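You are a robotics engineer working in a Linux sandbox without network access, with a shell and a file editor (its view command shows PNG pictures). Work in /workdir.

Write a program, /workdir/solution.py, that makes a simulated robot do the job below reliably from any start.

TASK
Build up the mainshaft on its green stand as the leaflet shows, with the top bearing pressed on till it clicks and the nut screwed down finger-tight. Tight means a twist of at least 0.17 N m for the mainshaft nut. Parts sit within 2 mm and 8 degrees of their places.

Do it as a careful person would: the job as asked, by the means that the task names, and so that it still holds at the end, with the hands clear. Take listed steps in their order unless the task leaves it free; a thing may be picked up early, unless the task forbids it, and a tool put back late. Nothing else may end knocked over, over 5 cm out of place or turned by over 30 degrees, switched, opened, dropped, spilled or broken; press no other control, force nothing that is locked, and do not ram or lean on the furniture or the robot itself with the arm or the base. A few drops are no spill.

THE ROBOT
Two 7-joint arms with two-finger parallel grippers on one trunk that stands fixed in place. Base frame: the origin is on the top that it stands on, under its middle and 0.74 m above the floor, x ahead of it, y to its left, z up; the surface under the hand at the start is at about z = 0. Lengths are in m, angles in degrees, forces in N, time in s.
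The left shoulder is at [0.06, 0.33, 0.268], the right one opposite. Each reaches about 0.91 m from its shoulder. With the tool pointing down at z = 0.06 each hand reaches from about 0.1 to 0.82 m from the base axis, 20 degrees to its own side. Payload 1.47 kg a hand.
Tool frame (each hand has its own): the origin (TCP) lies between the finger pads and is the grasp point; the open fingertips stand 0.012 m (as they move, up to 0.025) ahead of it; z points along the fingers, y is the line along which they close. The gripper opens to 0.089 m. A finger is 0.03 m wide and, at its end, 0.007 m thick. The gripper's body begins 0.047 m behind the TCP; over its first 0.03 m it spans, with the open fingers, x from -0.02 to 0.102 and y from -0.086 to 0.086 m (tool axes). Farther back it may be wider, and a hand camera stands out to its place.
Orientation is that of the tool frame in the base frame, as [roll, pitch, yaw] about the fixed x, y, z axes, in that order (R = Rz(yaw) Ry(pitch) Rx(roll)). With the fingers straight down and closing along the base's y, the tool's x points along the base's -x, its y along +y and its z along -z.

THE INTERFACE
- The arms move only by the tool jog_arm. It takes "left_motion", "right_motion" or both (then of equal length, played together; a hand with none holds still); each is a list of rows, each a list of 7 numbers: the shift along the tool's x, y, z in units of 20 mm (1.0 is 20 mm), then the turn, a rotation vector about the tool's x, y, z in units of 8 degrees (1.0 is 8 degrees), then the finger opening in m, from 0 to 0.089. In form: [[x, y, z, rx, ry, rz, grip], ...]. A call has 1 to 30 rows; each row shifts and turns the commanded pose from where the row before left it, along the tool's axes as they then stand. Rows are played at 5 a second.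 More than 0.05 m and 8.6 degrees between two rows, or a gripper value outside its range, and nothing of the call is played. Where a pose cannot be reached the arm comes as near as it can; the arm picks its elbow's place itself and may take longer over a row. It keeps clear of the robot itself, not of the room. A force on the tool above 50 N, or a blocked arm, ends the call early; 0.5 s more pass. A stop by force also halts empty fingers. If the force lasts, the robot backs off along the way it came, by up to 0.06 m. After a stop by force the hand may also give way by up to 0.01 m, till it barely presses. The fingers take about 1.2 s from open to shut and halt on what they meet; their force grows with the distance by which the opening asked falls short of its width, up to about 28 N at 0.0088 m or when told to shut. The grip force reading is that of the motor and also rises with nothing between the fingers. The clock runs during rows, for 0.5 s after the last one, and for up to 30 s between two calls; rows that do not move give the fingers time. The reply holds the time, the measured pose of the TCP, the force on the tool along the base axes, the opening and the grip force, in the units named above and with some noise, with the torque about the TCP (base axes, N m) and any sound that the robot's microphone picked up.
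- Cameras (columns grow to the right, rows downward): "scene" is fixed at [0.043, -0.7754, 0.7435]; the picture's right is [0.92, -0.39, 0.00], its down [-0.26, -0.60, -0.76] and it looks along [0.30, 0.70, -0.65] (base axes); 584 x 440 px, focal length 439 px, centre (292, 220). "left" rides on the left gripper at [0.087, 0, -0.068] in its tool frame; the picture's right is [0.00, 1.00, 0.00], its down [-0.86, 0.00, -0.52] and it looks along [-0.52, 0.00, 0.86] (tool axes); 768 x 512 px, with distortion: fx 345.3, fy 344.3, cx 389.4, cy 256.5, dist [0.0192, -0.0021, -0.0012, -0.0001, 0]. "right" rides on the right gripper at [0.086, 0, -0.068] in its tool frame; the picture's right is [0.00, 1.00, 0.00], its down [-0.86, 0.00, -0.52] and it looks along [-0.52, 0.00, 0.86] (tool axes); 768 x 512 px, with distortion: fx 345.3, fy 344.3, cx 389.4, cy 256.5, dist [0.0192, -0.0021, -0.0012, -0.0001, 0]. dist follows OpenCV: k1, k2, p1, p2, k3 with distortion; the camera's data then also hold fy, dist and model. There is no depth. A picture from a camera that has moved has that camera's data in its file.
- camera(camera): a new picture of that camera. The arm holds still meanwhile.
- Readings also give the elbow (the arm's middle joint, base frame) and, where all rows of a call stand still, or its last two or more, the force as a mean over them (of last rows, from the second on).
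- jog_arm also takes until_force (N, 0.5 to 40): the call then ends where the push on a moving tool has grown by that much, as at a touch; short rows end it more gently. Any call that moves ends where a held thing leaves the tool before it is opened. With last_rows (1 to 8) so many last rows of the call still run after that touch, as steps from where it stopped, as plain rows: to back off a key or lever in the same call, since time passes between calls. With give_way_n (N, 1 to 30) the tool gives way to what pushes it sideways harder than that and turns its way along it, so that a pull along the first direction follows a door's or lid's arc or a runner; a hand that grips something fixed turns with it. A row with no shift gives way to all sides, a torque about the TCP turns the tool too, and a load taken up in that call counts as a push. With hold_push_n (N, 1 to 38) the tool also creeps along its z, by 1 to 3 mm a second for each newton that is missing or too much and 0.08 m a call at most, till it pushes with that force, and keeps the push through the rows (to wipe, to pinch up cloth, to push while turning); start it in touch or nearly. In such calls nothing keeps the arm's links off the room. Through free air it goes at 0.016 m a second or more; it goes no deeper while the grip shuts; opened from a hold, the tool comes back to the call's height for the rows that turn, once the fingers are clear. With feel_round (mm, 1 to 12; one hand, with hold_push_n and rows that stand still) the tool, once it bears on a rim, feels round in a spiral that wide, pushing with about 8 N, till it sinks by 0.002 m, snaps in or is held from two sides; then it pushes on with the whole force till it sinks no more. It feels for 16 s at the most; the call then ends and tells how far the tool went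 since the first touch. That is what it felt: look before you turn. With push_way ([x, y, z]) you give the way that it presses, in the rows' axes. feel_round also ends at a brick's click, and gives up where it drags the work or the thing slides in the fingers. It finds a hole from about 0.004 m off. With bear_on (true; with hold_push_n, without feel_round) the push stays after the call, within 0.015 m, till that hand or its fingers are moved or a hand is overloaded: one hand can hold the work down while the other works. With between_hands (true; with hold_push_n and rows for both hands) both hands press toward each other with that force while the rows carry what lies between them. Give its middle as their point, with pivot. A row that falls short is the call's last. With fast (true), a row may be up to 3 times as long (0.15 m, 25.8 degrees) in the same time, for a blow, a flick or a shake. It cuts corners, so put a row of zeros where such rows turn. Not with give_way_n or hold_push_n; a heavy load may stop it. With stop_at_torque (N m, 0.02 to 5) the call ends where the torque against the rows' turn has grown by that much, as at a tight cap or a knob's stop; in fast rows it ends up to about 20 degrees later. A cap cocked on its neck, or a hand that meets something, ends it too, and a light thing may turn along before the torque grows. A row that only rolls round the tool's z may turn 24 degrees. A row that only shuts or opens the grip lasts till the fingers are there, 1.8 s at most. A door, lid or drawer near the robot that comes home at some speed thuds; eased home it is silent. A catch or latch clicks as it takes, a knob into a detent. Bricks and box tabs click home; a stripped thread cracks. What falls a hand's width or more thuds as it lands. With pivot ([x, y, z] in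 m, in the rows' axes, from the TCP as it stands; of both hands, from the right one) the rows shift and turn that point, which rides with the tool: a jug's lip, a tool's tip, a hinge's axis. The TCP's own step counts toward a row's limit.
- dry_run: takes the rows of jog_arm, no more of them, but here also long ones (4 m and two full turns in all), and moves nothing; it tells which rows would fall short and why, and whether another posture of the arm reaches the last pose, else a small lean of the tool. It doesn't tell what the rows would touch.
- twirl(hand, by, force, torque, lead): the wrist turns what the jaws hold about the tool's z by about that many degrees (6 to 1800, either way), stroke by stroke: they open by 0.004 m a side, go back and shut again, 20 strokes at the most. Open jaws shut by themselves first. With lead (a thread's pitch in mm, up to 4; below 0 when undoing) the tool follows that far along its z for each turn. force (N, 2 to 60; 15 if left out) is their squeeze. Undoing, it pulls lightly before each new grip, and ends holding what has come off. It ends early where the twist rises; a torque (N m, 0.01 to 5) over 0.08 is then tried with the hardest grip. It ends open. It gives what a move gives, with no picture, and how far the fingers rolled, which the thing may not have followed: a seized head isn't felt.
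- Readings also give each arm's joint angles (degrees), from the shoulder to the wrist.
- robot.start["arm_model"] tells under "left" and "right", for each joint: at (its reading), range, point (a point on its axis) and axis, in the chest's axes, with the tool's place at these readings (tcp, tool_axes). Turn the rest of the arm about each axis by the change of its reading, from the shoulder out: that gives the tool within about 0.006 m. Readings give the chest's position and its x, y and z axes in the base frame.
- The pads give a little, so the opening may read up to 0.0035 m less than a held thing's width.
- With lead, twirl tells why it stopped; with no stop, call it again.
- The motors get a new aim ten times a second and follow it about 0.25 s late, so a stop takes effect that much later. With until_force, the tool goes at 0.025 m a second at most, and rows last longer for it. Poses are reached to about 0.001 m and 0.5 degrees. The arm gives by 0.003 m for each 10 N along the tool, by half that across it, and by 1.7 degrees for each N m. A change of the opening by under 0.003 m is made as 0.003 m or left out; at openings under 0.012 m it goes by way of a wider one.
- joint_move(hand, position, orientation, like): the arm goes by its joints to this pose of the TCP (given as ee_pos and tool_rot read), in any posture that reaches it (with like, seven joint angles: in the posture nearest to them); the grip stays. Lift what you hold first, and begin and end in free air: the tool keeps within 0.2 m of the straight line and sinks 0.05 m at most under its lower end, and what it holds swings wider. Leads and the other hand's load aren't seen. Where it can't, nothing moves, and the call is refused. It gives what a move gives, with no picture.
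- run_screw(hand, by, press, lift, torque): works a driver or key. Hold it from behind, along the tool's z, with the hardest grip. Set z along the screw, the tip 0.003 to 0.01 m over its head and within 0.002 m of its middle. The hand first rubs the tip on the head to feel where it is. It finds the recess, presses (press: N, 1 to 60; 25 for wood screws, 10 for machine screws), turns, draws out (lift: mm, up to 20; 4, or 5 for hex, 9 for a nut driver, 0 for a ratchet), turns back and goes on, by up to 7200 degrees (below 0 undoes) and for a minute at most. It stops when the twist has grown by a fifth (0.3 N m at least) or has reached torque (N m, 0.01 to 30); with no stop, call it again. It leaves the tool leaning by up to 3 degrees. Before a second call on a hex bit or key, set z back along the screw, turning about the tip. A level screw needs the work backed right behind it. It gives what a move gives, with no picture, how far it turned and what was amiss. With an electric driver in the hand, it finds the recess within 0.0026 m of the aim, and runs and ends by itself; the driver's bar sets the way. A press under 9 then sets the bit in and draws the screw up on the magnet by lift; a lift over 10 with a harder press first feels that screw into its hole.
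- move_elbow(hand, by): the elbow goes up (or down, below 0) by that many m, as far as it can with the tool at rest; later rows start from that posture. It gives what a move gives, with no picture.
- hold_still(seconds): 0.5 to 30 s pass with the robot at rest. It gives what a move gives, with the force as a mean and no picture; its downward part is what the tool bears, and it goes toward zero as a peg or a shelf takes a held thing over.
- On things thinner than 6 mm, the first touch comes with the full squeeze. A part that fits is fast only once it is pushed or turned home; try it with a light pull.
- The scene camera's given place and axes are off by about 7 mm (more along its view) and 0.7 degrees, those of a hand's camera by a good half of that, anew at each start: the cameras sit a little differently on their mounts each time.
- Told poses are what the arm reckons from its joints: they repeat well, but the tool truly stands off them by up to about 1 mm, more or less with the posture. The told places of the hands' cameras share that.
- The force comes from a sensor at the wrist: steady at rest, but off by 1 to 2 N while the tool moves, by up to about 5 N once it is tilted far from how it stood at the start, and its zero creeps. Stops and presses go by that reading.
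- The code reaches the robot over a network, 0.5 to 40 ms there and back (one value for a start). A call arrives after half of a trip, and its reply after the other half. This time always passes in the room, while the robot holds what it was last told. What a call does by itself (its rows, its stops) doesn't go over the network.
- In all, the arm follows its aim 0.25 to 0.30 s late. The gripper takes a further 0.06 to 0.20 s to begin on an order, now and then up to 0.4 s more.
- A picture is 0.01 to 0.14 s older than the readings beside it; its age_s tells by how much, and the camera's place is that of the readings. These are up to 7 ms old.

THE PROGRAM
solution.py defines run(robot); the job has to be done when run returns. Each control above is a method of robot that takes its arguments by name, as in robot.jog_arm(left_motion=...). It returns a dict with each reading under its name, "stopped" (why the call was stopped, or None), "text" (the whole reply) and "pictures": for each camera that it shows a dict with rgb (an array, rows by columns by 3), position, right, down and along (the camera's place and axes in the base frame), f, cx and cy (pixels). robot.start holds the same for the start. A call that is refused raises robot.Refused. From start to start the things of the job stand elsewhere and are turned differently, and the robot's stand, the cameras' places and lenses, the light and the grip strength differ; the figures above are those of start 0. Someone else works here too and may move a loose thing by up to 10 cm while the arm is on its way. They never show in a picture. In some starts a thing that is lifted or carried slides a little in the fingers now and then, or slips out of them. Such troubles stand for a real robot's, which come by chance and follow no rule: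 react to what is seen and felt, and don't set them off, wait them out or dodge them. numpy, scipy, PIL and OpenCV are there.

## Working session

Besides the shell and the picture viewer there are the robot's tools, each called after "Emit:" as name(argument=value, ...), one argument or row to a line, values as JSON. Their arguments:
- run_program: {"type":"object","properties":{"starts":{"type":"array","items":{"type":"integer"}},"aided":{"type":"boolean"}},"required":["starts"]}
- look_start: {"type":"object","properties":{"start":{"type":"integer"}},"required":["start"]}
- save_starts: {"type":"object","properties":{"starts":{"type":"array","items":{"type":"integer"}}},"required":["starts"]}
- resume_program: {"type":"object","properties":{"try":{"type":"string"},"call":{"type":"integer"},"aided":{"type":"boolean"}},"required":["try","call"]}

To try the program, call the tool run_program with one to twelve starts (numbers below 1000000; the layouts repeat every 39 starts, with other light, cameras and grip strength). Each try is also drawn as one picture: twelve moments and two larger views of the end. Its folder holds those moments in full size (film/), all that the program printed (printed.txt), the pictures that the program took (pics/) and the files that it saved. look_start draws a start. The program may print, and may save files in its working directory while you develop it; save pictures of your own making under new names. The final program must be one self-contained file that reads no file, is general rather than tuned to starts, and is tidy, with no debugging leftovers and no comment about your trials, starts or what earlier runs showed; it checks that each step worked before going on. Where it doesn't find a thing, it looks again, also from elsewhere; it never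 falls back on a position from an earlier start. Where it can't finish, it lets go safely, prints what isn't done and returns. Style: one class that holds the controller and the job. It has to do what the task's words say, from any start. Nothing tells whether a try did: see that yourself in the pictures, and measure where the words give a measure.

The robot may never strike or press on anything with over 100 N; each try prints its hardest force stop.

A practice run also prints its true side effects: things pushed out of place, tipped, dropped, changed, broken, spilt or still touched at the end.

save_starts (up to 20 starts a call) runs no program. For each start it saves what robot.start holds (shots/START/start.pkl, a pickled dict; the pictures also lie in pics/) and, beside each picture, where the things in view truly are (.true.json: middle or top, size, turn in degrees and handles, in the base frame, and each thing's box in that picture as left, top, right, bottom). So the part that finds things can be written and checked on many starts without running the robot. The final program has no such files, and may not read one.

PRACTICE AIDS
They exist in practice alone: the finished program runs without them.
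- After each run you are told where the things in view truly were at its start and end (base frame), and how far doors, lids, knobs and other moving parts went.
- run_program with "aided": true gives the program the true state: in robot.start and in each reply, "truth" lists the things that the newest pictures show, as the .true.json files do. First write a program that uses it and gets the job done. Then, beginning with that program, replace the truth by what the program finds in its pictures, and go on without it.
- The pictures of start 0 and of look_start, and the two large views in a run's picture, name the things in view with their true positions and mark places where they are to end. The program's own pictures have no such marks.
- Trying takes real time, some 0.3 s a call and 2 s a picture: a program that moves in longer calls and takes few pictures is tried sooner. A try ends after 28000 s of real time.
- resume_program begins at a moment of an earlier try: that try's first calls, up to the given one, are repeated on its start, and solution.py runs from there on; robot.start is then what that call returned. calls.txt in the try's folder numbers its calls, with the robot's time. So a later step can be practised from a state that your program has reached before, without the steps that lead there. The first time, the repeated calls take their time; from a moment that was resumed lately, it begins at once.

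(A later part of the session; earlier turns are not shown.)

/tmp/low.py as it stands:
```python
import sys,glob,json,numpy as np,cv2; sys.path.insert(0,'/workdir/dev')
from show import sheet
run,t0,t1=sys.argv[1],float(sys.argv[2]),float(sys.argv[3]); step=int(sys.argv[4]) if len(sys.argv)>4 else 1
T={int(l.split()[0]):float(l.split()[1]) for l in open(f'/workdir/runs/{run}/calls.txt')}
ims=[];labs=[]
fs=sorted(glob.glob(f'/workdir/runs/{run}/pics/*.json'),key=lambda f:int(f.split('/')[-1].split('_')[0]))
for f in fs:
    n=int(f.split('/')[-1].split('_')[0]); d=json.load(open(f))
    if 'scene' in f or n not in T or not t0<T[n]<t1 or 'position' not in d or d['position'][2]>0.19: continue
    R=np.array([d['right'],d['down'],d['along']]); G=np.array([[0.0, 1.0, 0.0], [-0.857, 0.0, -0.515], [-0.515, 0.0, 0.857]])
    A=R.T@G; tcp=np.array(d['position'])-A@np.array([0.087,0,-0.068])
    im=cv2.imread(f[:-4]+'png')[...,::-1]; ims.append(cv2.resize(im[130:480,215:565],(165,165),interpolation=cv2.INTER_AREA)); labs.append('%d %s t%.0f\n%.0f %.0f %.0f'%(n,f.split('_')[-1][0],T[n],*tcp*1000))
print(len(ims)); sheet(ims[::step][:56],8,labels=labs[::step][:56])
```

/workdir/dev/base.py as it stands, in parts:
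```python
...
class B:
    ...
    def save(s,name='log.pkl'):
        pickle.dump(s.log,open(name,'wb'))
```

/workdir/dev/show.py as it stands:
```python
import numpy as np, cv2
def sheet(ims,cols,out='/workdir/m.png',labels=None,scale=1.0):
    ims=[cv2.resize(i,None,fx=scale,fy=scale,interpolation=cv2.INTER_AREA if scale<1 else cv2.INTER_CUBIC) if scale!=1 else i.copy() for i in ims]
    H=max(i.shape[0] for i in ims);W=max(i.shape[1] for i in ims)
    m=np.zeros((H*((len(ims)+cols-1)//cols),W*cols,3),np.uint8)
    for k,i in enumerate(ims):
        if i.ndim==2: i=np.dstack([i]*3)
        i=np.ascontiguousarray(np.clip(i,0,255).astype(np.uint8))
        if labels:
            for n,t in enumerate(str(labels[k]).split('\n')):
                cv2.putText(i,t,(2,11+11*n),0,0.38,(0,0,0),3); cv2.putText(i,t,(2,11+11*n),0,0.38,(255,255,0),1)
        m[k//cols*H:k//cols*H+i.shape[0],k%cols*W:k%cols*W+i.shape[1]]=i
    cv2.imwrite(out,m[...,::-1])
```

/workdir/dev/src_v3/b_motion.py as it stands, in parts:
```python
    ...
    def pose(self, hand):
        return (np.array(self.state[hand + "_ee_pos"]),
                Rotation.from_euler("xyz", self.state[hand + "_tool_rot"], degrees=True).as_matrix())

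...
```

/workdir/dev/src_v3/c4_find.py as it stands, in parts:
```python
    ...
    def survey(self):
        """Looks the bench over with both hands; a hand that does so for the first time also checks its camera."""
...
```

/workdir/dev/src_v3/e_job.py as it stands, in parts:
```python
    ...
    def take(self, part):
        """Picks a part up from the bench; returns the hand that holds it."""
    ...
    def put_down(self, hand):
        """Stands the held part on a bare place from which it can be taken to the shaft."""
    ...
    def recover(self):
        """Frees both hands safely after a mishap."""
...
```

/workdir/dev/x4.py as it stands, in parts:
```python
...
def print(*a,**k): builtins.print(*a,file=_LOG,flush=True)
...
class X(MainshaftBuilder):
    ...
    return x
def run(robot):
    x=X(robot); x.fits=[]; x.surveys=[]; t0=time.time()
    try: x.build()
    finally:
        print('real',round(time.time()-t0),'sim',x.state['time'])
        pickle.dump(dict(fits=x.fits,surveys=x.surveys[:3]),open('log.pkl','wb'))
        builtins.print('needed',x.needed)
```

View /workdir/m.png

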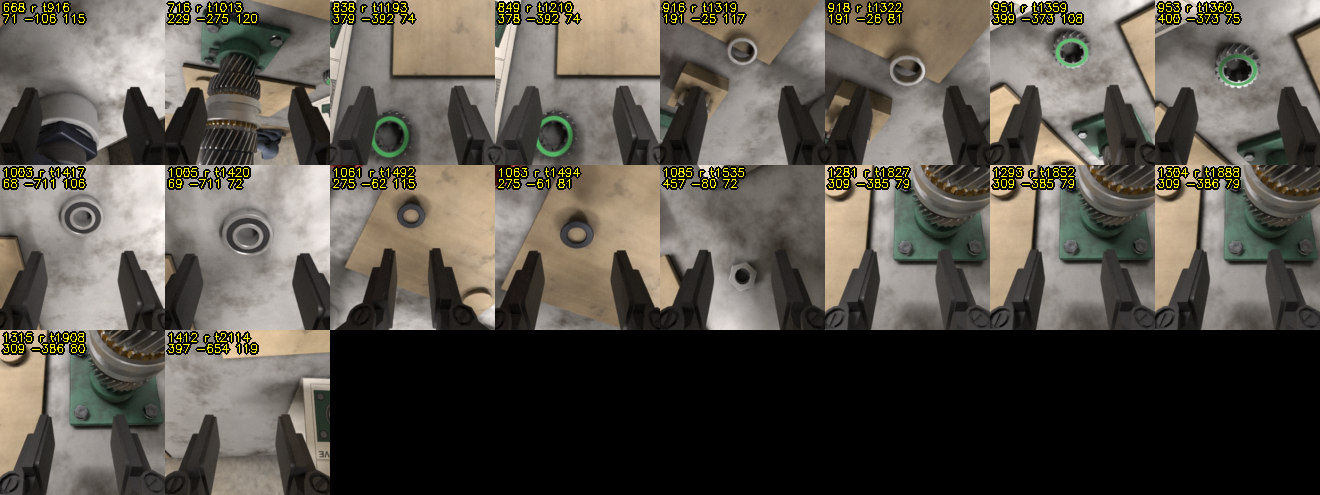

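```bash
cd /workdir; cat src/c1_views.py; cat dev/offline.py | head -40; grep -n "def calibrate" -A45 src/c2_calib.py
```

```text
    # ------------------------------------------------------------------ pictures

    def blockers(self, hand, q):
        """Middles and radii of the balls that can hide the bench from this hand's camera."""
        fixed = [(x, y, z, radius * 1.05) for x, y, radius, top in (*self.body_posts(), *self.stand_posts())
                 if radius < 0.1 for z in np.arange(0, top - 0.6 * radius, radius)]
        fixed += [(-0.005 - 0.22 * rise, 0, 0.1 + rise, 0.027) for rise in np.arange(0, 0.4, 0.03)]
        middles, radii = [np.tile(np.array(fixed)[:, :3], (len(q), 1, 1))], [np.array(fixed)[:, 3]]
        for name, arm in self.arms.items():
            points, about, tcp, axes = self.chain(name, q if name == hand else np.tile(self.joints(name), (len(q), 1)))
            links, links_r = self.link_balls(name, points, about, NEAR_BALLS + ELBOW_BALLS + FAR_BALLS)
            fist, fist_r = self.hand_balls(name, tcp, axes, arm.opening)
            kept = (np.linalg.norm(fist[0] - tcp[0] - axes[0] @ LENS, axis=1) > 0.05) | (name != hand)
            middles += [links, fist[:, kept]]
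            radii += [links_r, np.maximum(fist_r[kept], 0.004 + fist_r[kept] * 0.9)]
        return np.concatenate(middles, axis=1), np.concatenate(radii)

    @staticmethod
    def hidden(eye, points, middles, radii):
        """Which of the points lie behind a ball, as seen from the eye."""
        rays, offsets = points - eye, middles - eye
        length = np.linalg.norm(rays, axis=-1, keepdims=True)
        along = (rays / length) @ offsets.T
        return ((along > 0) & (along < length) & ((offsets ** 2).sum(axis=1) - along ** 2 < radii ** 2)).any(axis=-1)

    def shoot(self, camera):
        """A new picture with its camera's data as they are told."""
        shot = self.robot.camera(camera=camera)["pictures"][camera]
        eye, axes = np.array(shot["position"]), np.array([shot["right"], shot["down"], shot["along"]])
        return Record(hand=camera, rgb=np.asarray(shot["rgb"]), eye=eye, axes=axes, told=(eye, axes), blockers=NOTHING,
                      focal=np.array([shot["f"], shot.get("fy", shot["f"])]), centre=np.array([shot["cx"], shot["cy"]]),
                      dist=np.array(shot.get("dist", np.zeros(5))))

    def picture(self, hand):
        """A new picture of a hand's camera, with the camera's true place and with what hides the bench."""
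        view, (middles, radii) = self.shoot(hand), self.blockers(hand, self.joints(hand)[None])
        view.posture, view.blockers = self.joints(hand), (middles[0], radii)
        view.eye, view.axes = self.mounted(view, self.arms[hand].mount)
        return view

    @staticmethod
    def mounted(view, mount):
        """The camera's place and axes, set right by the shift and turn of its mount."""
        eye, axes = view.told
        return eye + mount[:3] @ axes, Rotation.from_rotvec(mount[3:]).as_matrix() @ axes

    @staticmethod
    def project(view, points):
        """Pixels at which the points show."""
        local = (points - view.eye) @ view.axes.T
        depth = np.maximum(local[..., 2], 1e-3)
        x, y = np.clip(local[..., 0] / depth, -2, 2), np.clip(local[..., 1] / depth, -2, 2)
        k1, k2, p1, p2, k3 = view.dist
        square = x * x + y * y
        scale = 1 + square * (k1 + square * (k2 + square * k3))
        return view.centre + view.focal * np.stack([x * scale + 2 * p1 * x * y + p2 * (square + 2 * x * x),
                                                    y * scale + 2 * p2 * x * y + p1 * (square + 2 * y * y)], axis=-1)

    @staticmethod
    def rays(view, pixels):
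        """Unit rays through these pixels, in the camera's axes."""
        matrix = np.array([[view.focal[0], 0, view.centre[0]], [0, view.focal[1], view.centre[1]], [0, 0, 1]])
        flat = cv2.undistortPoints(np.reshape(pixels, (-1, 1, 2)).astype(float), matrix, view.dist)[:, 0]
        return np.c_[flat, np.ones(len(flat))] / np.sqrt(1 + (flat ** 2).sum(axis=1, keepdims=True))

    @staticmethod
    def sample(image, pixels):
        """The image's values at these pixels."""
        count = pixels.size // 2
        padded = np.zeros((count // 256 + 1, 256, 2), np.float32)
        padded.reshape(-1, 2)[:count] = pixels.reshape(-1, 2)
        values = cv2.remap(image, padded, None, cv2.INTER_LINEAR, borderMode=cv2.BORDER_REPLICATE)
        return values.reshape(-1, *image.shape[2:])[:count].reshape(*pixels.shape[:-1], *image.shape[2:])

    def shows(self, view, points):
        """Which of the points are in the picture, with nothing of the robot or the stand before them."""
        pixels = self.project(view, points)
        inside = ((pixels > 3) & (pixels < np.array(view.rgb.shape[1::-1]) - 4)).all(axis=-1)
        return inside & ~self.hidden(view.eye, points, *view.blockers)

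    @staticmethod
    def grid(low, high, step, height):
        """Points of a level grid; rows run along x, columns along y."""
        x, y = np.meshgrid(np.arange(low[0], high[0], step), np.arange(low[1], high[1], step), indexing="ij")
        return np.stack([x, y, np.full(x.shape, float(height))], axis=-1)

    def from_above(self, view, image, points):
        """The image as it lies on a level grid, and where the grid is in sight."""
        coarse = self.shows(view, points[::4, ::4]).astype(np.uint8)
        seen = cv2.erode(coarse, np.ones((2, 2), np.uint8), anchor=(0, 0)).repeat(4, axis=0).repeat(4, axis=1)
        return self.sample(image, self.project(view, points)), seen[:len(points), :points.shape[1]] > 0

    def look_over(self, hand, cells, height, most, enough=0.04):
        """Takes the pictures that together show these points of the bench best; returns them."""
        arm, views = self.arms[hand], []
        spots = self.grid(cells.min(axis=0) - 0.1, cells.max(axis=0) + 0.11, 0.1, height).reshape(-1, 3)
        spots[:, :2] += self.random.uniform(-0.03, 0.03, (len(spots), 2))
        spots = spots[(np.linalg.norm((spots - arm.point[0])[:, :2], axis=1) < 0.55) & (spots[:, 0] > 0)]
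        if not len(spots):
            return views
        bearings = np.degrees(np.arctan2(*(spots - arm.point[0])[:, 1::-1].T))
        axes = np.array([self.down(bearing + yaw, pitch) for bearing in bearings
                         for yaw, pitch in ((180, -25), (180, 0), (90, -20), (-90, -20), (30, -25), (-30, -25))])
        q, _ = self.postures(hand, spots.repeat(6, axis=0) - axes @ LENS, axes)
        q = q[(np.abs(q[:, [3, 4, 6]]) < (165, 60, 165)).all(axis=1)]
        if len(q):
            q = q[self.clearance(hand, q, floor=0.06) > 0.035]
        if not len(q):
            return views
        (middles, radii), (_, _, places, axes) = self.blockers(hand, q), self.chain(hand, q)
        worth = np.zeros((len(q), len(cells)))
        for i, eye in enumerate(places + axes @ LENS):
            local = (cells - eye) @ axes[i] @ GAZE.T
            inside = (np.abs(local[:, :2]) < local[:, 2:] * (1.0, 0.64)).all(axis=1)
            worth[i] = inside * ~self.hidden(eye, cells, middles[i], radii + 0.004) * self.unit(eye - cells)[:, 2] ** 4
        need = np.ones(len(cells))
        while len(views) < most and (worth @ need).max() > enough * len(cells) ** 0.5 * 10:
            best = np.argmax(worth @ need / (1 + np.abs(q - self.joints(hand)).max(axis=1) / 800))
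            if self.travel(hand, q[best]):
                views.append(self.picture(hand))
                need *= 1 - 0.85 * worth[best]
            worth[best] = 0
        return views

    # ------------------------------------------------------ the stand and the shaft

    def green_plate(self, view):
        """The place in a picture that is most like the stand's green square, and how like it is."""
        points = self.grid((0.05, -0.65), (0.48, 0.4), 0.002, 0.01)
        rgb, seen = self.from_above(view, cv2.GaussianBlur(view.rgb.astype(np.float32), (0, 0), 1.2), points)
        seen[[0, -1]] = seen[:, [0, -1]] = False
        red, green, blue = np.moveaxis(rgb + 6, -1, 0)
        mask = ((green > 1.12 * red) & (green > 1.03 * blue)).astype(np.float32)
        inside, outside = mask * seen, np.maximum(mask, ~seen).astype(np.float32)

        def band(image, small, large):
            sums = [cv2.boxFilter(image, -1, (side, side), normalize=False, borderType=cv2.BORDER_REPLICATE)
                    for side in (small, large)]
            return (sums[1] - sums[0]) / (large ** 2 - small ** 2)

        likeness = band(inside, 29, 49) - 2 * band(outside, 53, 63)
        best = np.unravel_index(np.argmax(likeness), likeness.shape)
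        return points[best][:2], likeness[best]

    def find_stand(self):
        """Looks for the stand from more and more places, till several pictures agree on where it is."""
        from_afar, seen = self.green_plate(self.shoot("scene")), []

        def support(place):
            return (sum(max(likeness - 0.3, 0) for other, likeness in seen + [from_afar]
                        if np.linalg.norm(other - place) < 0.04)
                    - 0.3 * sum(np.linalg.norm(other[:2] - place) < 0.04 for _, other in self.refuted))

        for attempt in range(5):
            for hand in ("right", "left"):
                middle = np.array([0.27, -self.arms[hand].side * (0.12, 0.33)[attempt % 2]])
                cells = self.grid(middle - 0.12, middle + 0.13, 0.04, 0).reshape(-1, 3)
                seen += map(self.green_plate, self.look_over(hand, cells, 0.42, 1 + attempt // 2, 0))
                place, likeness = max(seen, key=lambda pair: support(pair[0]) + 0.1 * pair[1], default=(None, 0))
                if likeness > 0.6 - 0.05 * attempt and support(place) > 0.7 - 0.1 * attempt:
                    self.stand = place
                    return
        raise RuntimeError("the green stand was not found")

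    def circle_shaft(self, hand):
        """Pictures of the shaft from all sides, for which only the wrist turns."""
        arm = self.arms[hand]
        arm.shaft = self.stand
        plans = self.shaft_plans(hand, Record(centre=np.zeros(3), axis=-UP), 0.16)
        arm.watch, views = plans[0].hover if len(plans) > 10 else None, []
        for wrist in np.arange(-150, 151, 60) if arm.watch is not None else ():
            if self.travel(hand, np.r_[arm.watch[:6], wrist]):
                views.append(self.picture(hand))
        return views
import sys,pickle,types,time; sys.path.insert(0,'/workdir/dev')
import numpy as np
from truth import *
src=''.join(open(f'/workdir/src/{f}').read() for f in sorted(__import__('os').listdir('/workdir/src')) if f.endswith('.py'))
exec(compile(src,'src','exec'),globals())
class Fake:
    class Refused(Exception): pass
    def __init__(s,st): s.start=st
def truth_part(t):
    return Record(kind=SHORT[t['name']],centre=np.array(t['centre']),axis=UP.copy(),mark=np.array([np.cos(np.radians(t['yaw'])),np.sin(np.radians(t['yaw'])),0]),tilt=t['tilt'])
def builder(s):
    b=MainshaftBuilder(Fake(pickle.load(open(f'/workdir/shots/{s%39}/start.pkl','rb'))))
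    return b
44:    def calibrate(self, hand, views, exact):
45-        """Finds how the camera sits on its mount: the rays to a mark must meet, most of them on the bench.
46-
47-        The first views, as many as exact tells, differ by a turn of the wrist alone and count most.
48-        """
49-        marks = self.common_marks(views)
50-        index = marks[:, :2].astype(int).T
51-        local = [self.rays(views[0], marks[:, 2:4]), self.rays(views[0], marks[:, 4:6])]
52-        weight = np.where((index < exact).all(axis=0), 1 / 0.0002, 1 / 0.0008)
53-
54-        def meeting(mount):
55-            eyes, axes = map(np.array, zip(*(self.mounted(view, mount) for view in views)))
56-            a, b = (np.einsum("ni,nij->nj", rays, axes[k]) for rays, k in zip(local, index))
57-            across, base = np.cross(a, b), eyes[index[1]] - eyes[index[0]]
58-            length = (np.cross(base, b) * across).sum(axis=1) / (across * across).sum(axis=1)
59-            gap = (base * self.unit(across)).sum(axis=1)
60-            return gap, eyes[index[0], 2] + length * a[:, 2], np.linalg.norm(across, axis=1)
61-
62-        def errors(mount, level):
63-            gap, height, spread = meeting(mount)
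64-            return np.r_[gap * weight, level * (height - ground) * spread / 0.0008, mount / MOUNT_DOUBT]
65-
66-        mount, ground = np.zeros(6), 0.0
67-        mount = least_squares(errors, mount, args=(0,), loss="soft_l1", x_scale=0.001).x
68-        heights = meeting(mount)[1]
69-        counts = ndimage.gaussian_filter1d(np.histogram(heights, np.arange(-0.02, 0.0301, 0.0005))[0].astype(float), 2)
70-        level = -0.01975 + 0.0005 * np.argmax(np.sqrt(counts[:-18] * counts[18:]))
71-        ground = BOARD * (heights > level + BOARD / 2)
72-        on_ground = np.abs(heights - level - ground) < 0.003
73-        mount = least_squares(errors, mount, args=(on_ground,), loss="soft_l1", x_scale=0.001).x
74-        mount = least_squares(errors, mount, args=(on_ground,), loss="cauchy", x_scale=0.001).x
75-        self.dbg = (meeting(mount), weight, on_ground, level, ground)  # DEBUG
76-        self.arms[hand].mount, self.arms[hand].grey = mount, self.bench_grey(views)
77-        for view in views:
78-            view.eye, view.axes = self.mounted(view, mount)
```

```bash
cd /workdir; python /tmp/low.py 062_start247 500 1200; cp m.png m1.png; python /tmp/low.py 062_start245 1000 1500; cp m.png m2.png; python - <<'E'
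from PIL import Image
a,b=Image.open('/workdir/m1.png'),Image.open('/workdir/m2.png')
c=Image.new('RGB',(max(a.width,b.width),a.height+b.height+6),'white'); c.paste(a,(0,0)); c.paste(b,(0,a.height+6)); c.save('/workdir/m.png')
E
```

```text
16
3
```

View /workdir/m.png

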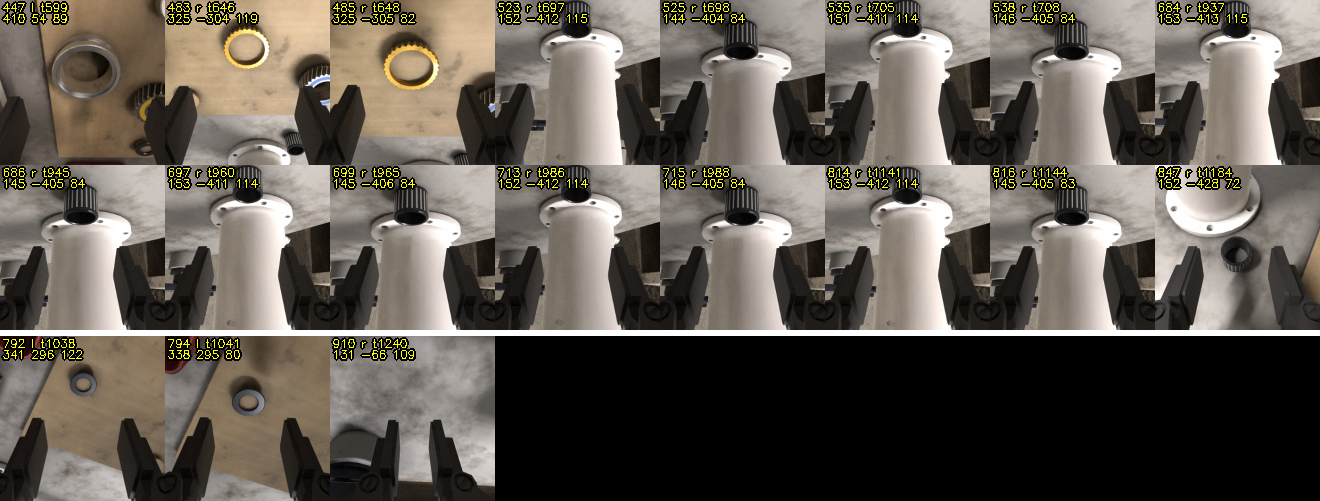

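```bash
cd /workdir; python - <<'E'
s=open('dev/x4.py').read()
i=s.index('def run(robot):')
print(s[i:])
s=s[:i]+'''class Q(X):
    def close_on(s,h,part,pose):
        print('  want',pose.place*1000,'part',part.centre*1000); return X.close_on(s,h,part,pose)
    def build(s):
        import os
        n=int(os.getcwd().split('start')[-1])
        s.survey()
        name,near={243:('nut',(0.458,-0.076)),245:('nut',(0.479,0.292)),247:('needle',(0.13,-0.39))}[n]
        s.stack_top=0.108
        for p in s.parts:
            if p.kind==name and np.linalg.norm(p.centre[:2]-near)<0.03:
                try: s.put_down(s.take(p))
                except RuntimeError as e: print('Mishap',e); s.recover()
                break
        s.needed=s.needed[-5:]; s.mishaps=1
        if n!=247: s.survey()
def run(robot):
    x=Q(robot); x.fits=[]; x.surveys=[]
    try: x.build()
    finally: pickle.dump(dict(fits=x.fits,surveys=x.surveys),open('log.pkl','wb'))
'''
open('dev/x15.py','w').write(s)
E
python dev/mk.py x15; sed -n '/def rows/,/def push/p' src/b_motion.py; cat src/d_grasp.py
```

```text
def run(robot):
    x=X(robot); x.fits=[]; x.surveys=[]; t0=time.time()
    try: x.build()
    finally:
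        print('real',round(time.time()-t0),'sim',x.state['time'])
        pickle.dump(dict(fits=x.fits,surveys=x.surveys[:3]),open('log.pkl','wb'))
        builtins.print('needed',x.needed)

1972 lines
    def rows(self, hand, place, axes, opening, stride):
        """Rows that lead straight from the commanded pose to this one."""
        start, rot = self.arms[hand].aim
        twist = Rotation.from_matrix(rot.T @ axes).as_rotvec()
        count = max(1, int(np.ceil(max(np.linalg.norm(place - start) / stride,
                                       np.degrees(np.linalg.norm(twist)) / 8))))
        rows = []
        for _ in range(count):
            rows.append([*map(float, rot.T @ (place - start) / count / 0.02),
                         *map(float, np.degrees(twist) / count / 8), float(opening)])
            rot = rot @ Rotation.from_rotvec(twist / count).as_matrix()
        return rows

    def can_follow(self, hand, rows):
        return not self.robot.dry_run(**{hand + "_motion": rows[:30]}).get(hand + " hand would fall short")

    def move(self, hand, place=None, axes=None, opening=None, stride=0.04, **options):
        """Moves the tool along a straight line; tells whether it got there without a stop."""
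        arm = self.arms[hand]
        place = arm.aim[0] if place is None else np.asarray(place, float)
        axes = arm.aim[1] if axes is None else axes
        arm.opening = arm.opening if opening is None else float(np.clip(opening, 0, WIDE))
        rows = self.rows(hand, place, axes, arm.opening, stride)
        for first in range(0, len(rows), 30):
            if self.note(self.robot.jog_arm(**{hand + "_motion": rows[first:first + 30]}, **options))["stopped"]:
                arm.aim = self.pose(hand)
                return False
        arm.aim = (place, axes)
        return np.linalg.norm(self.pose(hand)[0] - place) < 0.004

    def move_exactly(self, hand, place, axes=None):
        """Moves there, then works off the sideways error that the joints' play leaves."""
        arm = self.arms[hand]
        if not self.move(hand, place, axes, stride=0.02):
            return False
        for _ in range(5):
            error = (place - self.pose(hand)[0]) * (1, 1, 0)
            if np.linalg.norm(error) < 0.00035:
                break
            arm.aim = (place - 0.7 * error, arm.aim[1])
            self.move(hand, place)
        return True

    def push(self, hand, force, rows, **options):
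    # ------------------------------------------------------------ choosing grasps

    def ground_height(self, points, margin=0.004):
        """Height of the bench, of a board or of the stand's plate under these points or just beside them."""
        slabs = self.boards + ([Record(centre=self.stand, yaw=0.0, half=0.05)] if self.stand is not None else [])
        height = np.zeros(points.shape[:-1])
        for slab in slabs:
            local = (points[..., :2] - slab.centre) @ self.turn(UP, slab.yaw)[:2, :2]
            height[(np.abs(local) < slab.half + margin).all(axis=-1)] = BOARD + 0.001 * (slab.centre is self.stand)
        return height

    def grasp_pose(self, part, yaw, pitch, spare):
        """The tool pose whose fingers close across the part, or None where the ground is in their way.

        Where a board's edge leaves too little room, they take it nearer to their lower corners.
        """
        kind = KINDS[part.kind]
        if self.lies(part):
            bearing = np.degrees(np.arctan2(part.axis[1], part.axis[0]))
            upright, period, point, most = np.eye(3), 180, part.centre - 0.008 * UP, 0.012
            cost = 0.8 if pitch < -30 else 2.5 - pitch / 50
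        else:
            axis = part.axis * np.sign(part.axis[2])
            upright, point = self.swing(UP, axis), part.centre + (kind.hold - kind.height / 2) * axis
            flat = upright.T @ part.mark
            bearing, period = (np.degrees(np.arctan2(flat[1], flat[0])) + 90, 60) if part.kind == "nut" else (yaw, 1)
            most, cost = 0.6 * (kind.height - kind.hold) + 0.0003, abs(pitch) / 60
        yaw = bearing + period * round((yaw - bearing) / period)
        axes, reach, poses = upright @ self.down(yaw, pitch), self.tip_reach(kind.width), []
        tips = np.array([(x, side * (kind.width / 2 + y), reach) for x in np.linspace(-0.015, 0.015, 7)
                         for y in (0.002, 0.005 + spare / 2) for side in (-1, 1)]) @ axes.T
        for shift, margin, gap, extra in ((np.clip(pitch * 0.0004, -0.007, 0.007), 0.004, 0.001, 0),
                                          (0.012 * np.sign(pitch), 0.001, 0.0003, 1.2 if self.thin(part) else 2)):
            place = point - axes @ (shift, 0, reach)
            lift = max(0.0, (self.ground_height(place + tips, margin) + gap - (place + tips)[:, 2]).max())
            if lift < most:
                poses.append(Record(place=place + lift * UP, axes=axes, yaw=yaw, pitch=pitch, spare=spare,
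                                    cost=cost + extra + 250 * lift))
        return min(poses, key=lambda pose: pose.cost, default=None)

    def reach_plans(self, hand, poses, opening, part=None, swivels=(0,), wrists=(0,), back=0.08, ahead=0.003,
                    way=None):
        """Ways for this hand to come straight in to one of these poses, the best first."""
        if not poses:
            return []
        places, axes = np.array([p.place for p in poses]), np.array([p.axes for p in poses])
        ways = self.unit(UP - axes[:, :, 2]) if way is None else np.tile(way, (len(poses), 1))
        near, soft, own = np.full((3, len(poses)), 1.0)
        box = slice(len(BODY_BALLS), len(BODY_BALLS + BOX_BALLS))
        for distance in (0, 0.015, 0.04, back / 2, back) + (-ahead / 2, -ahead) * bool(ahead > 0.09):
            balls, radii = self.hand_balls(hand, places + distance * ways, axes, opening, with_load=False)
            gaps = np.minimum(self.room_distance(balls), self.post_distance(balls, self.part_posts(part))) - radii
            bulk = radii > 0.01
            gaps[:, bulk] = np.minimum(gaps[:, bulk], balls[:, bulk, 2] - radii[bulk] - BOARD)
            if distance < 0 or (way is not None and part is not None):
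                gaps[:, box.stop:] = 1
            near = np.minimum(near, gaps.min(axis=1))
            soft = np.minimum(soft, (self.post_distance(balls, self.clutter) - radii).min(axis=1))
            own = np.minimum(own, np.delete(self.body_distance(balls) - radii, box, axis=1).min(axis=1))
        kept = np.flatnonzero(near > 0.002)
        if not len(kept):
            return []
        q, index = self.postures(hand, places[kept], axes[kept], swivels, wrists)
        index = kept[index]
        hover, gap = q, np.full(len(q), 1.0)
        for distance in np.linspace(-ahead, back, 4):
            if not len(q):
                return []
            hover, valid = self.solve(hand, places[index] + distance * ways[index], axes[index], hover, rounds=6)
            gap = np.minimum(gap, self.clearance(hand, hover, opening))
            valid &= gap > 0.003
            q, hover, gap, index = q[valid], hover[valid], gap[valid], index[valid]
        plans = []
        for posture, above, room, i in zip(q, hover, gap, index):
            cost = (poses[i].cost + 2 * np.exp(-near[i] / 0.004) + 3 * np.exp(-room / 0.012)
                    + 60 * np.clip(0.01 - soft[i], 0, 0.03) + 150 * max(0.022 - own[i], 0) + max(posture[1], 0) / 100
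                    + abs(posture[2]) / 80 + abs(posture[4]) / 200 + abs(posture[6]) / 1000
                    + np.maximum(np.abs(posture[[3, 4, 6]]) - (168, 100, 140), 0).sum() / 30)
            plans.append(Record(**{**vars(poses[i]), "cost": cost}, hand=hand, hover=above, way=ways[i], back=back,
                                opening=opening))
        return sorted(plans, key=lambda plan: plan.cost)

    def grasp_plans(self, part):
        """Ways to take a part, the best first; awkward ones are only sought where plain ones fail."""
        width = KINDS[part.kind].width
        pitches = (-50, -42, -58) if self.lies(part) else (0, 8, 15, -15, -28, -40, -55)
        awkward = (0, 15, -15) if self.lies(part) else (-48, -62, -70, 25, 35)
        self.free_ahead = part.centre[0] + width / 2 + 0.018
        plans = []
        for some, swivels, wrists, spare, good in (
                (pitches[:1], (0,), (0,), 0.018, 0.6), (pitches[1:], (0,), (0, -70, 70), 0.018, 1.8),
                (pitches + awkward, (-30, 30, -60, 60), (0, -90, 90), 0.018, 2.8),
                (pitches + awkward, (0, -45, 45), (0,), 0.007, 0)):
            poses = [self.grasp_pose(part, yaw, pitch, spare) for yaw in range(0, 360, 15) for pitch in some]
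            poses = list({(round(pose.yaw) % 360, pose.pitch): pose for pose in poses if pose}.values())
            for hand, arm in self.arms.items():
                if arm.grey is not None and np.linalg.norm((part.centre - arm.point[0])[:2]) < 0.8:
                    for plan in self.reach_plans(hand, poses, width + spare, part, swivels, wrists):
                        plan.cost += (0.3 * (plan.pitch != 0) + 0.5 * (not arm.over_shaft) + 1.0 * (spare < 0.01)
                                      + self.random.uniform(0, self.mishaps))
                        plans.append(plan)
            plans.sort(key=lambda plan: plan.cost)
            if plans and plans[0].cost < good:
                break
        return plans

    def level_poses(self, held, middle, yaws):
        """Tool poses that hold the part level with its middle at this point."""
        poses = []
        for yaw in yaws:
            axes = self.swing(self.down(yaw) @ held.axis, UP) @ self.down(yaw)
            poses.append(Record(place=middle - axes @ held.centre, axes=axes, cost=0.0))
        return poses

    def shaft_plans(self, hand, held, low):
        """Ways to lower a held part onto the shaft, down to this height of its middle."""
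        arm = self.arms[hand]
        poses = self.level_poses(held, np.r_[arm.shaft, SHAFT_TOP + 0.004], range(0, 360, 20))
        for swivels in ((0,), (-30, 30, -60, 60)):
            plans = self.reach_plans(hand, poses, 0.05, swivels=swivels, back=0.05, ahead=SHAFT_TOP - low, way=UP)
            if plans:
                break
        for plan in plans:
            plan.cost += max(abs(plan.hover[6]) - 60, 0) / 50 + np.abs(plan.hover - self.joints(hand)).max() / 300
        return sorted(plans, key=lambda plan: plan.cost)
```

Emit:
run_program(
  starts=[243,245,247],
)

```text
start 243: the program ran to its end; ended at 136 s after 90 calls; force stops 0; side effects: none; picture: runs/063_start243/film.png
truly, at the start (base frame, m): copper thrust ring middle [0.19, -0.47, 0.019], turned -90.0 degrees; needle bearing middle [0.318, -0.24, 0.022], turned -85.0 degrees; red-ringed gear middle [0.36, -0.145, 0.022], turned -68.0 degrees; brass synchro ring middle [0.19, -0.23, 0.02], turned -57.0 degrees; synchro hub middle [0.186, -0.73, 0.009], turned 0.0 degrees; grooved shift sleeve middle [0.0, -0.195, 0.012], turned -107.0 degrees; brass synchro ring middle [0.275, -0.555, 0.02], turned -24.0 degrees; needle bearing middle [0.386, -0.628, 0.022], turned -82.0 degrees; blue-ringed gear middle [0.277, -0.455, 0.022], turned 1.0 degrees; yellow-ringed gear middle [0.327, -0.349, 0.009], turned 92.0 degrees; distance sleeve middle [0.191, -0.025, 0.015], turned -137.0 degrees; green-ringed gear middle [0.4, -0.373, 0.008], turned -174.0 degrees; black lock washer middle [0.275, -0.06, 0.019], turned 53.0 degrees; mainshaft bearing middle [0.068, -0.711, 0.007], turned -100.0 degrees; mainshaft nut middle [0.458, -0.076, 0.007], turned -72.0 degrees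; flange nut middle [0.24, 0.174, 0.082], turned -90.0 degrees
truly, at the end (base frame, m): needle bearing middle [0.318, -0.24, 0.022], turned -85.0 degrees; red-ringed gear middle [0.36, -0.145, 0.022], turned -68.0 degrees; brass synchro ring middle [0.19, -0.23, 0.02], turned -57.0 degrees; synchro hub middle [0.186, -0.73, 0.009], turned 0.0 degrees; grooved shift sleeve middle [0.0, -0.195, 0.012], turned -107.0 degrees; brass synchro ring middle [0.275, -0.555, 0.02], turned -24.0 degrees; needle bearing middle [0.386, -0.628, 0.022], turned -82.0 degrees; blue-ringed gear middle [0.277, -0.455, 0.022], turned 1.0 degrees; yellow-ringed gear middle [0.327, -0.349, 0.009], turned 92.0 degrees; green-ringed gear middle [0.4, -0.373, 0.008], turned -174.0 degrees; mainshaft bearing middle [0.068, -0.711, 0.007], turned -100.0 degrees; mainshaft nut middle [0.458, -0.076, 0.007], turned -72.0 degrees; right gear board middle [0.275, -0.555, 0.009], turned -90.0 degrees; mainshaft leaflet middle [0.552, -0.386, 0.133], turned -95.0 degrees; pump cover middle [0.24, 0.23, 0.069], turned -90.0 degrees; brass wear plate middle [0.24, 0.23, 0.055], turned -90.0 degrees

start 245: the program ran to its end; ended at 171 s after 110 calls; force stops 0; side effects: none; picture: runs/063_start245/film.png
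truly, at the start (base frame, m): copper thrust ring middle [0.24, -0.12, 0.019], turned -90.0 degrees; needle bearing middle [0.113, 0.207, 0.013], turned 123.0 degrees; red-ringed gear middle [0.36, 0.208, 0.022], turned -120.0 degrees; brass synchro ring middle [0.261, 0.12, 0.02], turned -55.0 degrees; synchro hub middle [0.153, 0.073, 0.009], turned 47.0 degrees; grooved shift sleeve middle [0.136, -0.061, 0.012], turned 33.0 degrees; brass synchro ring middle [0.325, -0.205, 0.02], turned -24.0 degrees; needle bearing middle [0.417, -0.146, 0.022], turned 111.0 degrees; blue-ringed gear middle [0.434, -0.214, 0.022], turned 67.0 degrees; yellow-ringed gear middle [0.438, -0.002, 0.009], turned -35.0 degrees; distance sleeve middle [0.219, 0.33, 0.012], turned 151.0 degrees; green-ringed gear middle [0.356, 0.028, 0.008], turned -61.0 degrees; black lock washer middle [0.339, 0.293, 0.019], turned 55.0 degrees; mainshaft bearing middle [0.063, -0.243, 0.007], turned -80.0 degrees; mainshaft nut middle [0.479, 0.292, 0.012], turned -78.0 degrees; left gear board middle [0.342, 0.209, 0.009], turned -88.0 degrees
truly, at the end (base frame, m): copper thrust ring middle [0.24, -0.12, 0.019], turned -90.0 degrees; needle bearing middle [0.113, 0.207, 0.013], turned 123.0 degrees; red-ringed gear middle [0.36, 0.208, 0.022], turned -120.0 degrees; brass synchro ring middle [0.261, 0.12, 0.02], turned -55.0 degrees; synchro hub middle [0.153, 0.073, 0.009], turned 47.0 degrees; grooved shift sleeve middle [0.136, -0.061, 0.012], turned 33.0 degrees; brass synchro ring middle [0.325, -0.205, 0.02], turned -24.0 degrees; needle bearing middle [0.417, -0.146, 0.022], turned 111.0 degrees; blue-ringed gear middle [0.434, -0.214, 0.022], turned 67.0 degrees; yellow-ringed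 gear middle [0.438, -0.002, 0.009], turned -35.0 degrees; distance sleeve middle [0.219, 0.33, 0.012], turned 151.0 degrees; green-ringed gear middle [0.356, 0.028, 0.008], turned -61.0 degrees; black lock washer middle [0.339, 0.293, 0.019], turned 55.0 degrees; mainshaft bearing middle [0.063, -0.243, 0.007], turned -80.0 degrees; mainshaft nut middle [0.479, 0.292, 0.012], turned -78.0 degrees; left gear board middle [0.342, 0.209, 0.009], turned -88.0 degrees

start 247: the program ran to its end; ended at 225 s after 170 calls; force stops 0; side effects: none; picture: runs/063_start247/film.png
truly, at the start (base frame, m): copper thrust ring middle [0.24, -0.22, 0.019], turned -90.0 degrees; needle bearing middle [0.104, 0.2, 0.013], turned -79.0 degrees; red-ringed gear middle [0.416, 0.186, 0.022], turned 126.0 degrees; brass synchro ring middle [0.24, 0.02, 0.02], turned -57.0 degrees; synchro hub middle [0.149, -0.095, 0.009], turned -91.0 degrees; grooved shift sleeve middle [0.43, -0.114, 0.012], turned 31.0 degrees; brass synchro ring middle [0.325, -0.305, 0.02], turned -24.0 degrees; needle bearing middle [0.13, -0.39, 0.013], turned 175.0 degrees; blue-ringed gear middle [0.274, -0.4, 0.022], turned -35.0 degrees; yellow-ringed gear middle [0.331, 0.105, 0.018], turned 104.0 degrees; distance sleeve middle [0.337, -0.005, 0.015], turned -39.0 degrees; green-ringed gear middle [0.316, -0.184, 0.017], turned 32.0 degrees; black lock washer middle [0.325, 0.19, 0.019], turned 53.0 degrees; mainshaft bearing middle [0.402, -0.483, 0.007], turned -176.0 degrees; mainshaft nut middle [0.145, 0.055, 0.007], turned 20.0 degrees; left gear board middle [0.325, 0.105, 0.009], turned -90.0 degrees
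truly, at the end (base frame, m): copper thrust ring middle [0.24, -0.22, 0.019], turned -90.0 degrees; needle bearing middle [0.104, 0.2, 0.013], turned -79.0 degrees; red-ringed gear middle [0.416, 0.186, 0.022], turned 126.0 degrees; brass synchro ring middle [0.24, 0.02, 0.02], turned -57.0 degrees; synchro hub middle [0.149, -0.095, 0.009], turned -91.0 degrees; grooved shift sleeve middle [0.43, -0.114, 0.012], turned 31.0 degrees; brass synchro ring middle [0.325, -0.305, 0.02], turned -24.0 degrees; needle bearing middle [0.131, -0.39, 0.013], turned 177.0 degrees; blue-ringed gear middle [0.274, -0.4, 0.022], turned -35.0 degrees; yellow-ringed gear middle [0.331, 0.105, 0.018], turned 104.0 degrees; distance sleeve middle [0.337, -0.005, 0.015], turned -39.0 degrees; green-ringed gear middle [0.316, -0.184, 0.017], turned 32.0 degrees; black lock washer middle [0.325, 0.19, 0.019], turned 53.0 degrees; mainshaft bearing middle [0.402, -0.483, 0.007], turned -176.0 degrees; mainshaft nut middle [0.145, 0.055, 0.007], turned 20.0 degrees; right gear board middle [0.325, -0.305, 0.009], turned -90.0 degrees
```

```bash
cd /workdir; cp dev/final_v3.py solution.py; for s in 243 245 247; do echo == $s; cut -c1-420 runs/063_start$s/log.txt; done; ls dev; sed -n 1,60p dev/resurvey.py 2>/dev/null
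```

```text
== 243
tip right [ 230.2 -350.3  197.2] [np.float64(0.44), np.float64(0.44), np.float64(0.48), np.float64(0.44)]
survey 19 views 63.0 {'left': (False, array([ 0.8,  2.1,  1. , -0.2,  2.9, -4.8])), 'right': (True, array([ 1.2, -1.9,  6. , -0.7,  7.6, -6.3]))} 2 boards
  bearing 68 -711 7 t0 1.06; blue 277 -456 22 t0 1.01; copper 190 -471 19 t0 0.99; yellow 327 -350 8 t0 0.97; green 400 -373 8 t0 0.96; brass 275 -556 20 t0 0.95; brass 190 -231 20 t0 0.92; washer 275 -60 19 t0 0.87; red 360 -146 22 t0 0.85; needle 386 -628 22 t0 0.87; spacer 191 -25 15 t0 0.77; needle 318 -241 22 t0 0.76; hub 186 -730 9 t0 0.68; shift 0 -196 12 t0 0.67; nut 521 65 12 t29 0.54
survey 15 views 136.0 {'left': (False, array([ 0.8,  2.1,  1. , -0.2,  2.9, -4.8])), 'right': (True, array([ 1.2, -1.9,  6. , -0.7,  7.6, -6.3]))} 2 boards
  bearing 69 -711 7 t0 1.02; green 400 -373 8 t0 0.90; washer 274 -60 19 t0 0.81; spacer 191 -25 15 t0 0.69; nut 328 -351 12 t90 0.33
== 245
tip left [279.6   0.1 198.4] [np.float64(0.48), np.float64(0.48), np.float64(0.48), np.float64(0.48)]
tip right [279.5  -1.2 198.1] [np.float64(0.46), np.float64(0.46), np.float64(0.46), np.float64(0.46)]
survey 28 views 91.9 {'left': (True, array([-0.4,  0.2,  3.5,  5.3, -1.8,  8.7])), 'right': (True, array([-2.3, -3. ,  1.4, -2.1, -9. , -5.3]))} 2 boards
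  blue 434 -215 22 t0 0.96; copper 240 -121 19 t0 0.95; washer 341 295 19 t0 0.89; brass 325 -206 20 t0 0.82; bearing 63 -244 7 t0 0.81; brass 262 121 20 t0 0.81; yellow 439 -1 8 t0 0.75; red 361 208 22 t0 0.73; green 356 28 8 t0 0.73; needle 417 -147 22 t0 0.71; needle 115 208 13 t0 0.69; shift 136 -62 12 t0 0.64; spacer 221 332 12 t23 0.61; hub 154 73 9 t0 0.51
survey 18 views 170.8 {'left': (True, array([-0.4,  0.2,  3.5,  5.3, -1.8,  8.7])), 'right': (True, array([-2.3, -3. ,  1.4, -2.1, -9. , -5.3]))} 2 boards
  bearing 62 -244 7 t0 0.90; green 356 29 8 t0 0.75; washer 340 295 19 t0 0.72; spacer 218 332 12 t22 0.62; nut 437 -3 12 t89 0.29
== 247
tip left [ 279.8 -100.9  198.3] [np.float64(0.44), np.float64(0.44), np.float64(0.44), np.float64(0.44)]
tip right [ 280.6 -100.4  197.3] [np.float64(0.47), np.float64(0.47), np.float64(0.47), np.float64(0.47)]
survey 28 views 77.6 {'left': (True, array([-3.1, -3.5,  9.9,  0.5,  0.6,  0.9])), 'right': (True, array([ 1.6, -0.1,  3.3,  6.1,  1.8, -0.9]))} 2 boards
  blue 273 -400 22 t0 0.99; yellow 331 104 18 t0 0.98; bearing 401 -483 7 t0 0.95; green 316 -185 16 t0 0.94; copper 240 -220 19 t0 0.92; washer 325 189 19 t0 0.90; red 416 185 22 t0 0.89; brass 240 19 20 t0 0.87; needle 104 199 13 t0 0.86; brass 325 -305 20 t0 0.83; nut 145 54 6 t0 0.87; spacer 337 -6 15 t0 0.75; shift 430 -115 12 t0 0.68; needle 130 -390 13 t0 0.64; hub 149 -95 9 t0 0.58
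plan right 135 35 0.018 1.51 [-18. -31. -27. 164.  -9.  80.  12.]
  #0 sight needle [ 127.3 -387.6   11.5] tilt 0 score 0.82
  #1 sight needle [ 127.  -387.4   11.7] tilt 0 score 0.81
  want [ 134.6 -394.9   37.2] part [ 128.6 -389.    13. ]
  closed r 134.6 -394.9 37.6  F [-0.3, 0.1, -0.3] -0.04 w 0.0303 28.2 
The grip on the needle bearing did not hold.
plan right 135 35 0.018 1.63 [-18. -31. -27. 164.  -9.  80.  12.]
  #2 sight needle [ 127.4 -387.4   11.5] tilt 1 score 0.81
  #3 sight needle [ 127.5 -387.3   12. ] tilt 1 score 0.84
  want [ 134.7 -394.6   37.2] part [ 128.8 -388.6   13. ]
  closed r 135.1 -394.0 37.5  F [-0.6, 0.3, -0.8] -0.06 w 0.0303 28.8 
The grip on the needle bearing did not hold.
no way True right [-38. -34. -27. 166.  -4.  79.  21.]
no way True right [-87. -34.  25. 165.  17.  82.  -2.]
no way True right [ -37.  -26.  -28.  162.   -1.   80. -163.]
no way True right [ -9. -31. -26. 164. -12.  81.   8.]
no way True right [-59. -31.  27. 164.   8.  80. -14.]
no way True right [-50. -24.  28. 161.   3.  80. 165.]
refused right [-49.9 -24.2  28.1 161.2   2.8  79.9 165.7] [ 19. -38. -24. 168. -21.  84.  -2.]
jogged [ -2.  -35.5  -1.8 168.8 -11.6  80.7 -11.7] None
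off posture right [ -2.  -35.5  -1.8 168.8 -11.6  80.7 -11.7] [ 19. -38. -24. 168. -21.  84.  -2.]
refused right [ -2.  -35.5  -1.8 168.8 -11.6  80.7 -11.7] [ 19. -38. -24. 168. -21.  84.  -2.]
jogged [ -2.1 -35.6  -1.8 168.9 -11.7  80.6 -11.4] None
off posture right [ -2.1 -35.6  -1.8 168.9 -11.7  80.6 -11.4] [ 19. -38. -24. 168. -21.  84.  -2.]
refused right [ -2.1 -35.6  -1.8 168.9 -11.7  80.6 -11.4] [ 19. -38. -24. 168. -21.  84.  -2.]
jogged [ -2.  -35.5  -1.7 168.8 -11.5  80.6 -11.3] None
off posture right [ -2.  -35.5  -1.7 168.8 -11.5  80.6 -11.3] [ 19. -38. -24. 168. -21.  84.  -2.]
refused right [ -2.  -35.5  -1.7 168.8 -11.5  80.6 -11.3] [ 19. -38. -24. 168. -21.  84.  -2.]
jogged [ -2.1 -35.4  -1.9 168.7 -11.6  80.7 -11.6] None
off posture right [ -2.1 -35.4  -1.9 168.7 -11.6  80.7 -11.6] [ 19. -38. -24. 168. -21.  84.  -2.]
no way False right [ 19. -38. -24. 168. -21.  84.  -2.]
refused right [ -2.1 -35.4  -1.9 168.7 -11.6  80.7 -11.6] [-28. -39.  26. 169.   2.  79. -27.]
jogged [ -2.1 -35.8  -1.8 168.9 -11.6  80.6 -11.4] None
off posture right [ -2.1 -35.8  -1.8 168.9 -11.6  80.6 -11.4] [-28. -39.  26. 169.   2.  79. -27.]
refused right [ -2.1 -35.8  -1.8 168.9 -11.6  80.6 -11.4] [-28. -39.  26. 169.   2.  79. -27.]
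jogged [ -2.2 -35.6  -2.  168.8 -11.6  80.7 -11.7] None
off posture right [ -2.2 -35.6  -2.  168.8 -11.6  80.7 -11.7] [-28. -39.  26. 169.   2.  79. -27.]
refused right [ -2.2 -35.6  -2.  168.8 -11.6  80.7 -11.7] [-28. -39.  26. 169.   2.  79. -27.]
jogged [ -2.1 -35.5  -2.  168.7 -11.6  80.7 -11.8] None
off posture right [ -2.1 -35.5  -2.  168.7 -11.6  80.7 -11.8] [-28. -39.  26. 169.   2.  79. -27.]
refused right [ -2.1 -35.5  -2.  168.7 -11.6  80.7 -11.8] [-28. -39.  26. 169.   2.  79. -27.]
jogged [ -2.  -35.6  -1.9 168.8 -11.6  80.7 -11.8] None
off posture right [ -2.  -35.6  -1.9 168.8 -11.6  80.7 -11.8] [-28. -39.  26. 169.   2.  79. -27.]
no way False right [-28. -39.  26. 169.   2.  79. -27.]
no way True right [  25.  -32.  -51.  160.  -22.   86. -166.]
no way True right [ -4. -27.   1. 165. -11.  80. 168.]
no way True right [-143.   31.   74.  144.  -11.   90. -152.]
no way True right [  8.  30. -73. 143.  23.  97. 161.]
Mishap no way was found to the needle bearing
__pycache__
base.py
cam.py
ck.py
close.py
dump.py
e1.py
e2.py
e3.py
e4.py
ed.py
final_v1.py
final_v2.py
final_v3.py
fits.py
ident.py
lg.sh
lg2.sh
mk.py
offline.py
reach.py
show.py
sights.py
src_v1
src_v2
src_v3
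stats.py
sum.sh
sv.py
truth.py
x1.py
x10.py
x11.py
x12.py
x13.py
x14.py
x15.py
x2.py
x3.py
x4.py
x5.py
x5_tail.py
x6.py
x6_tail.py
x7.py
x8.py
x8_tail.py
x9.py
```

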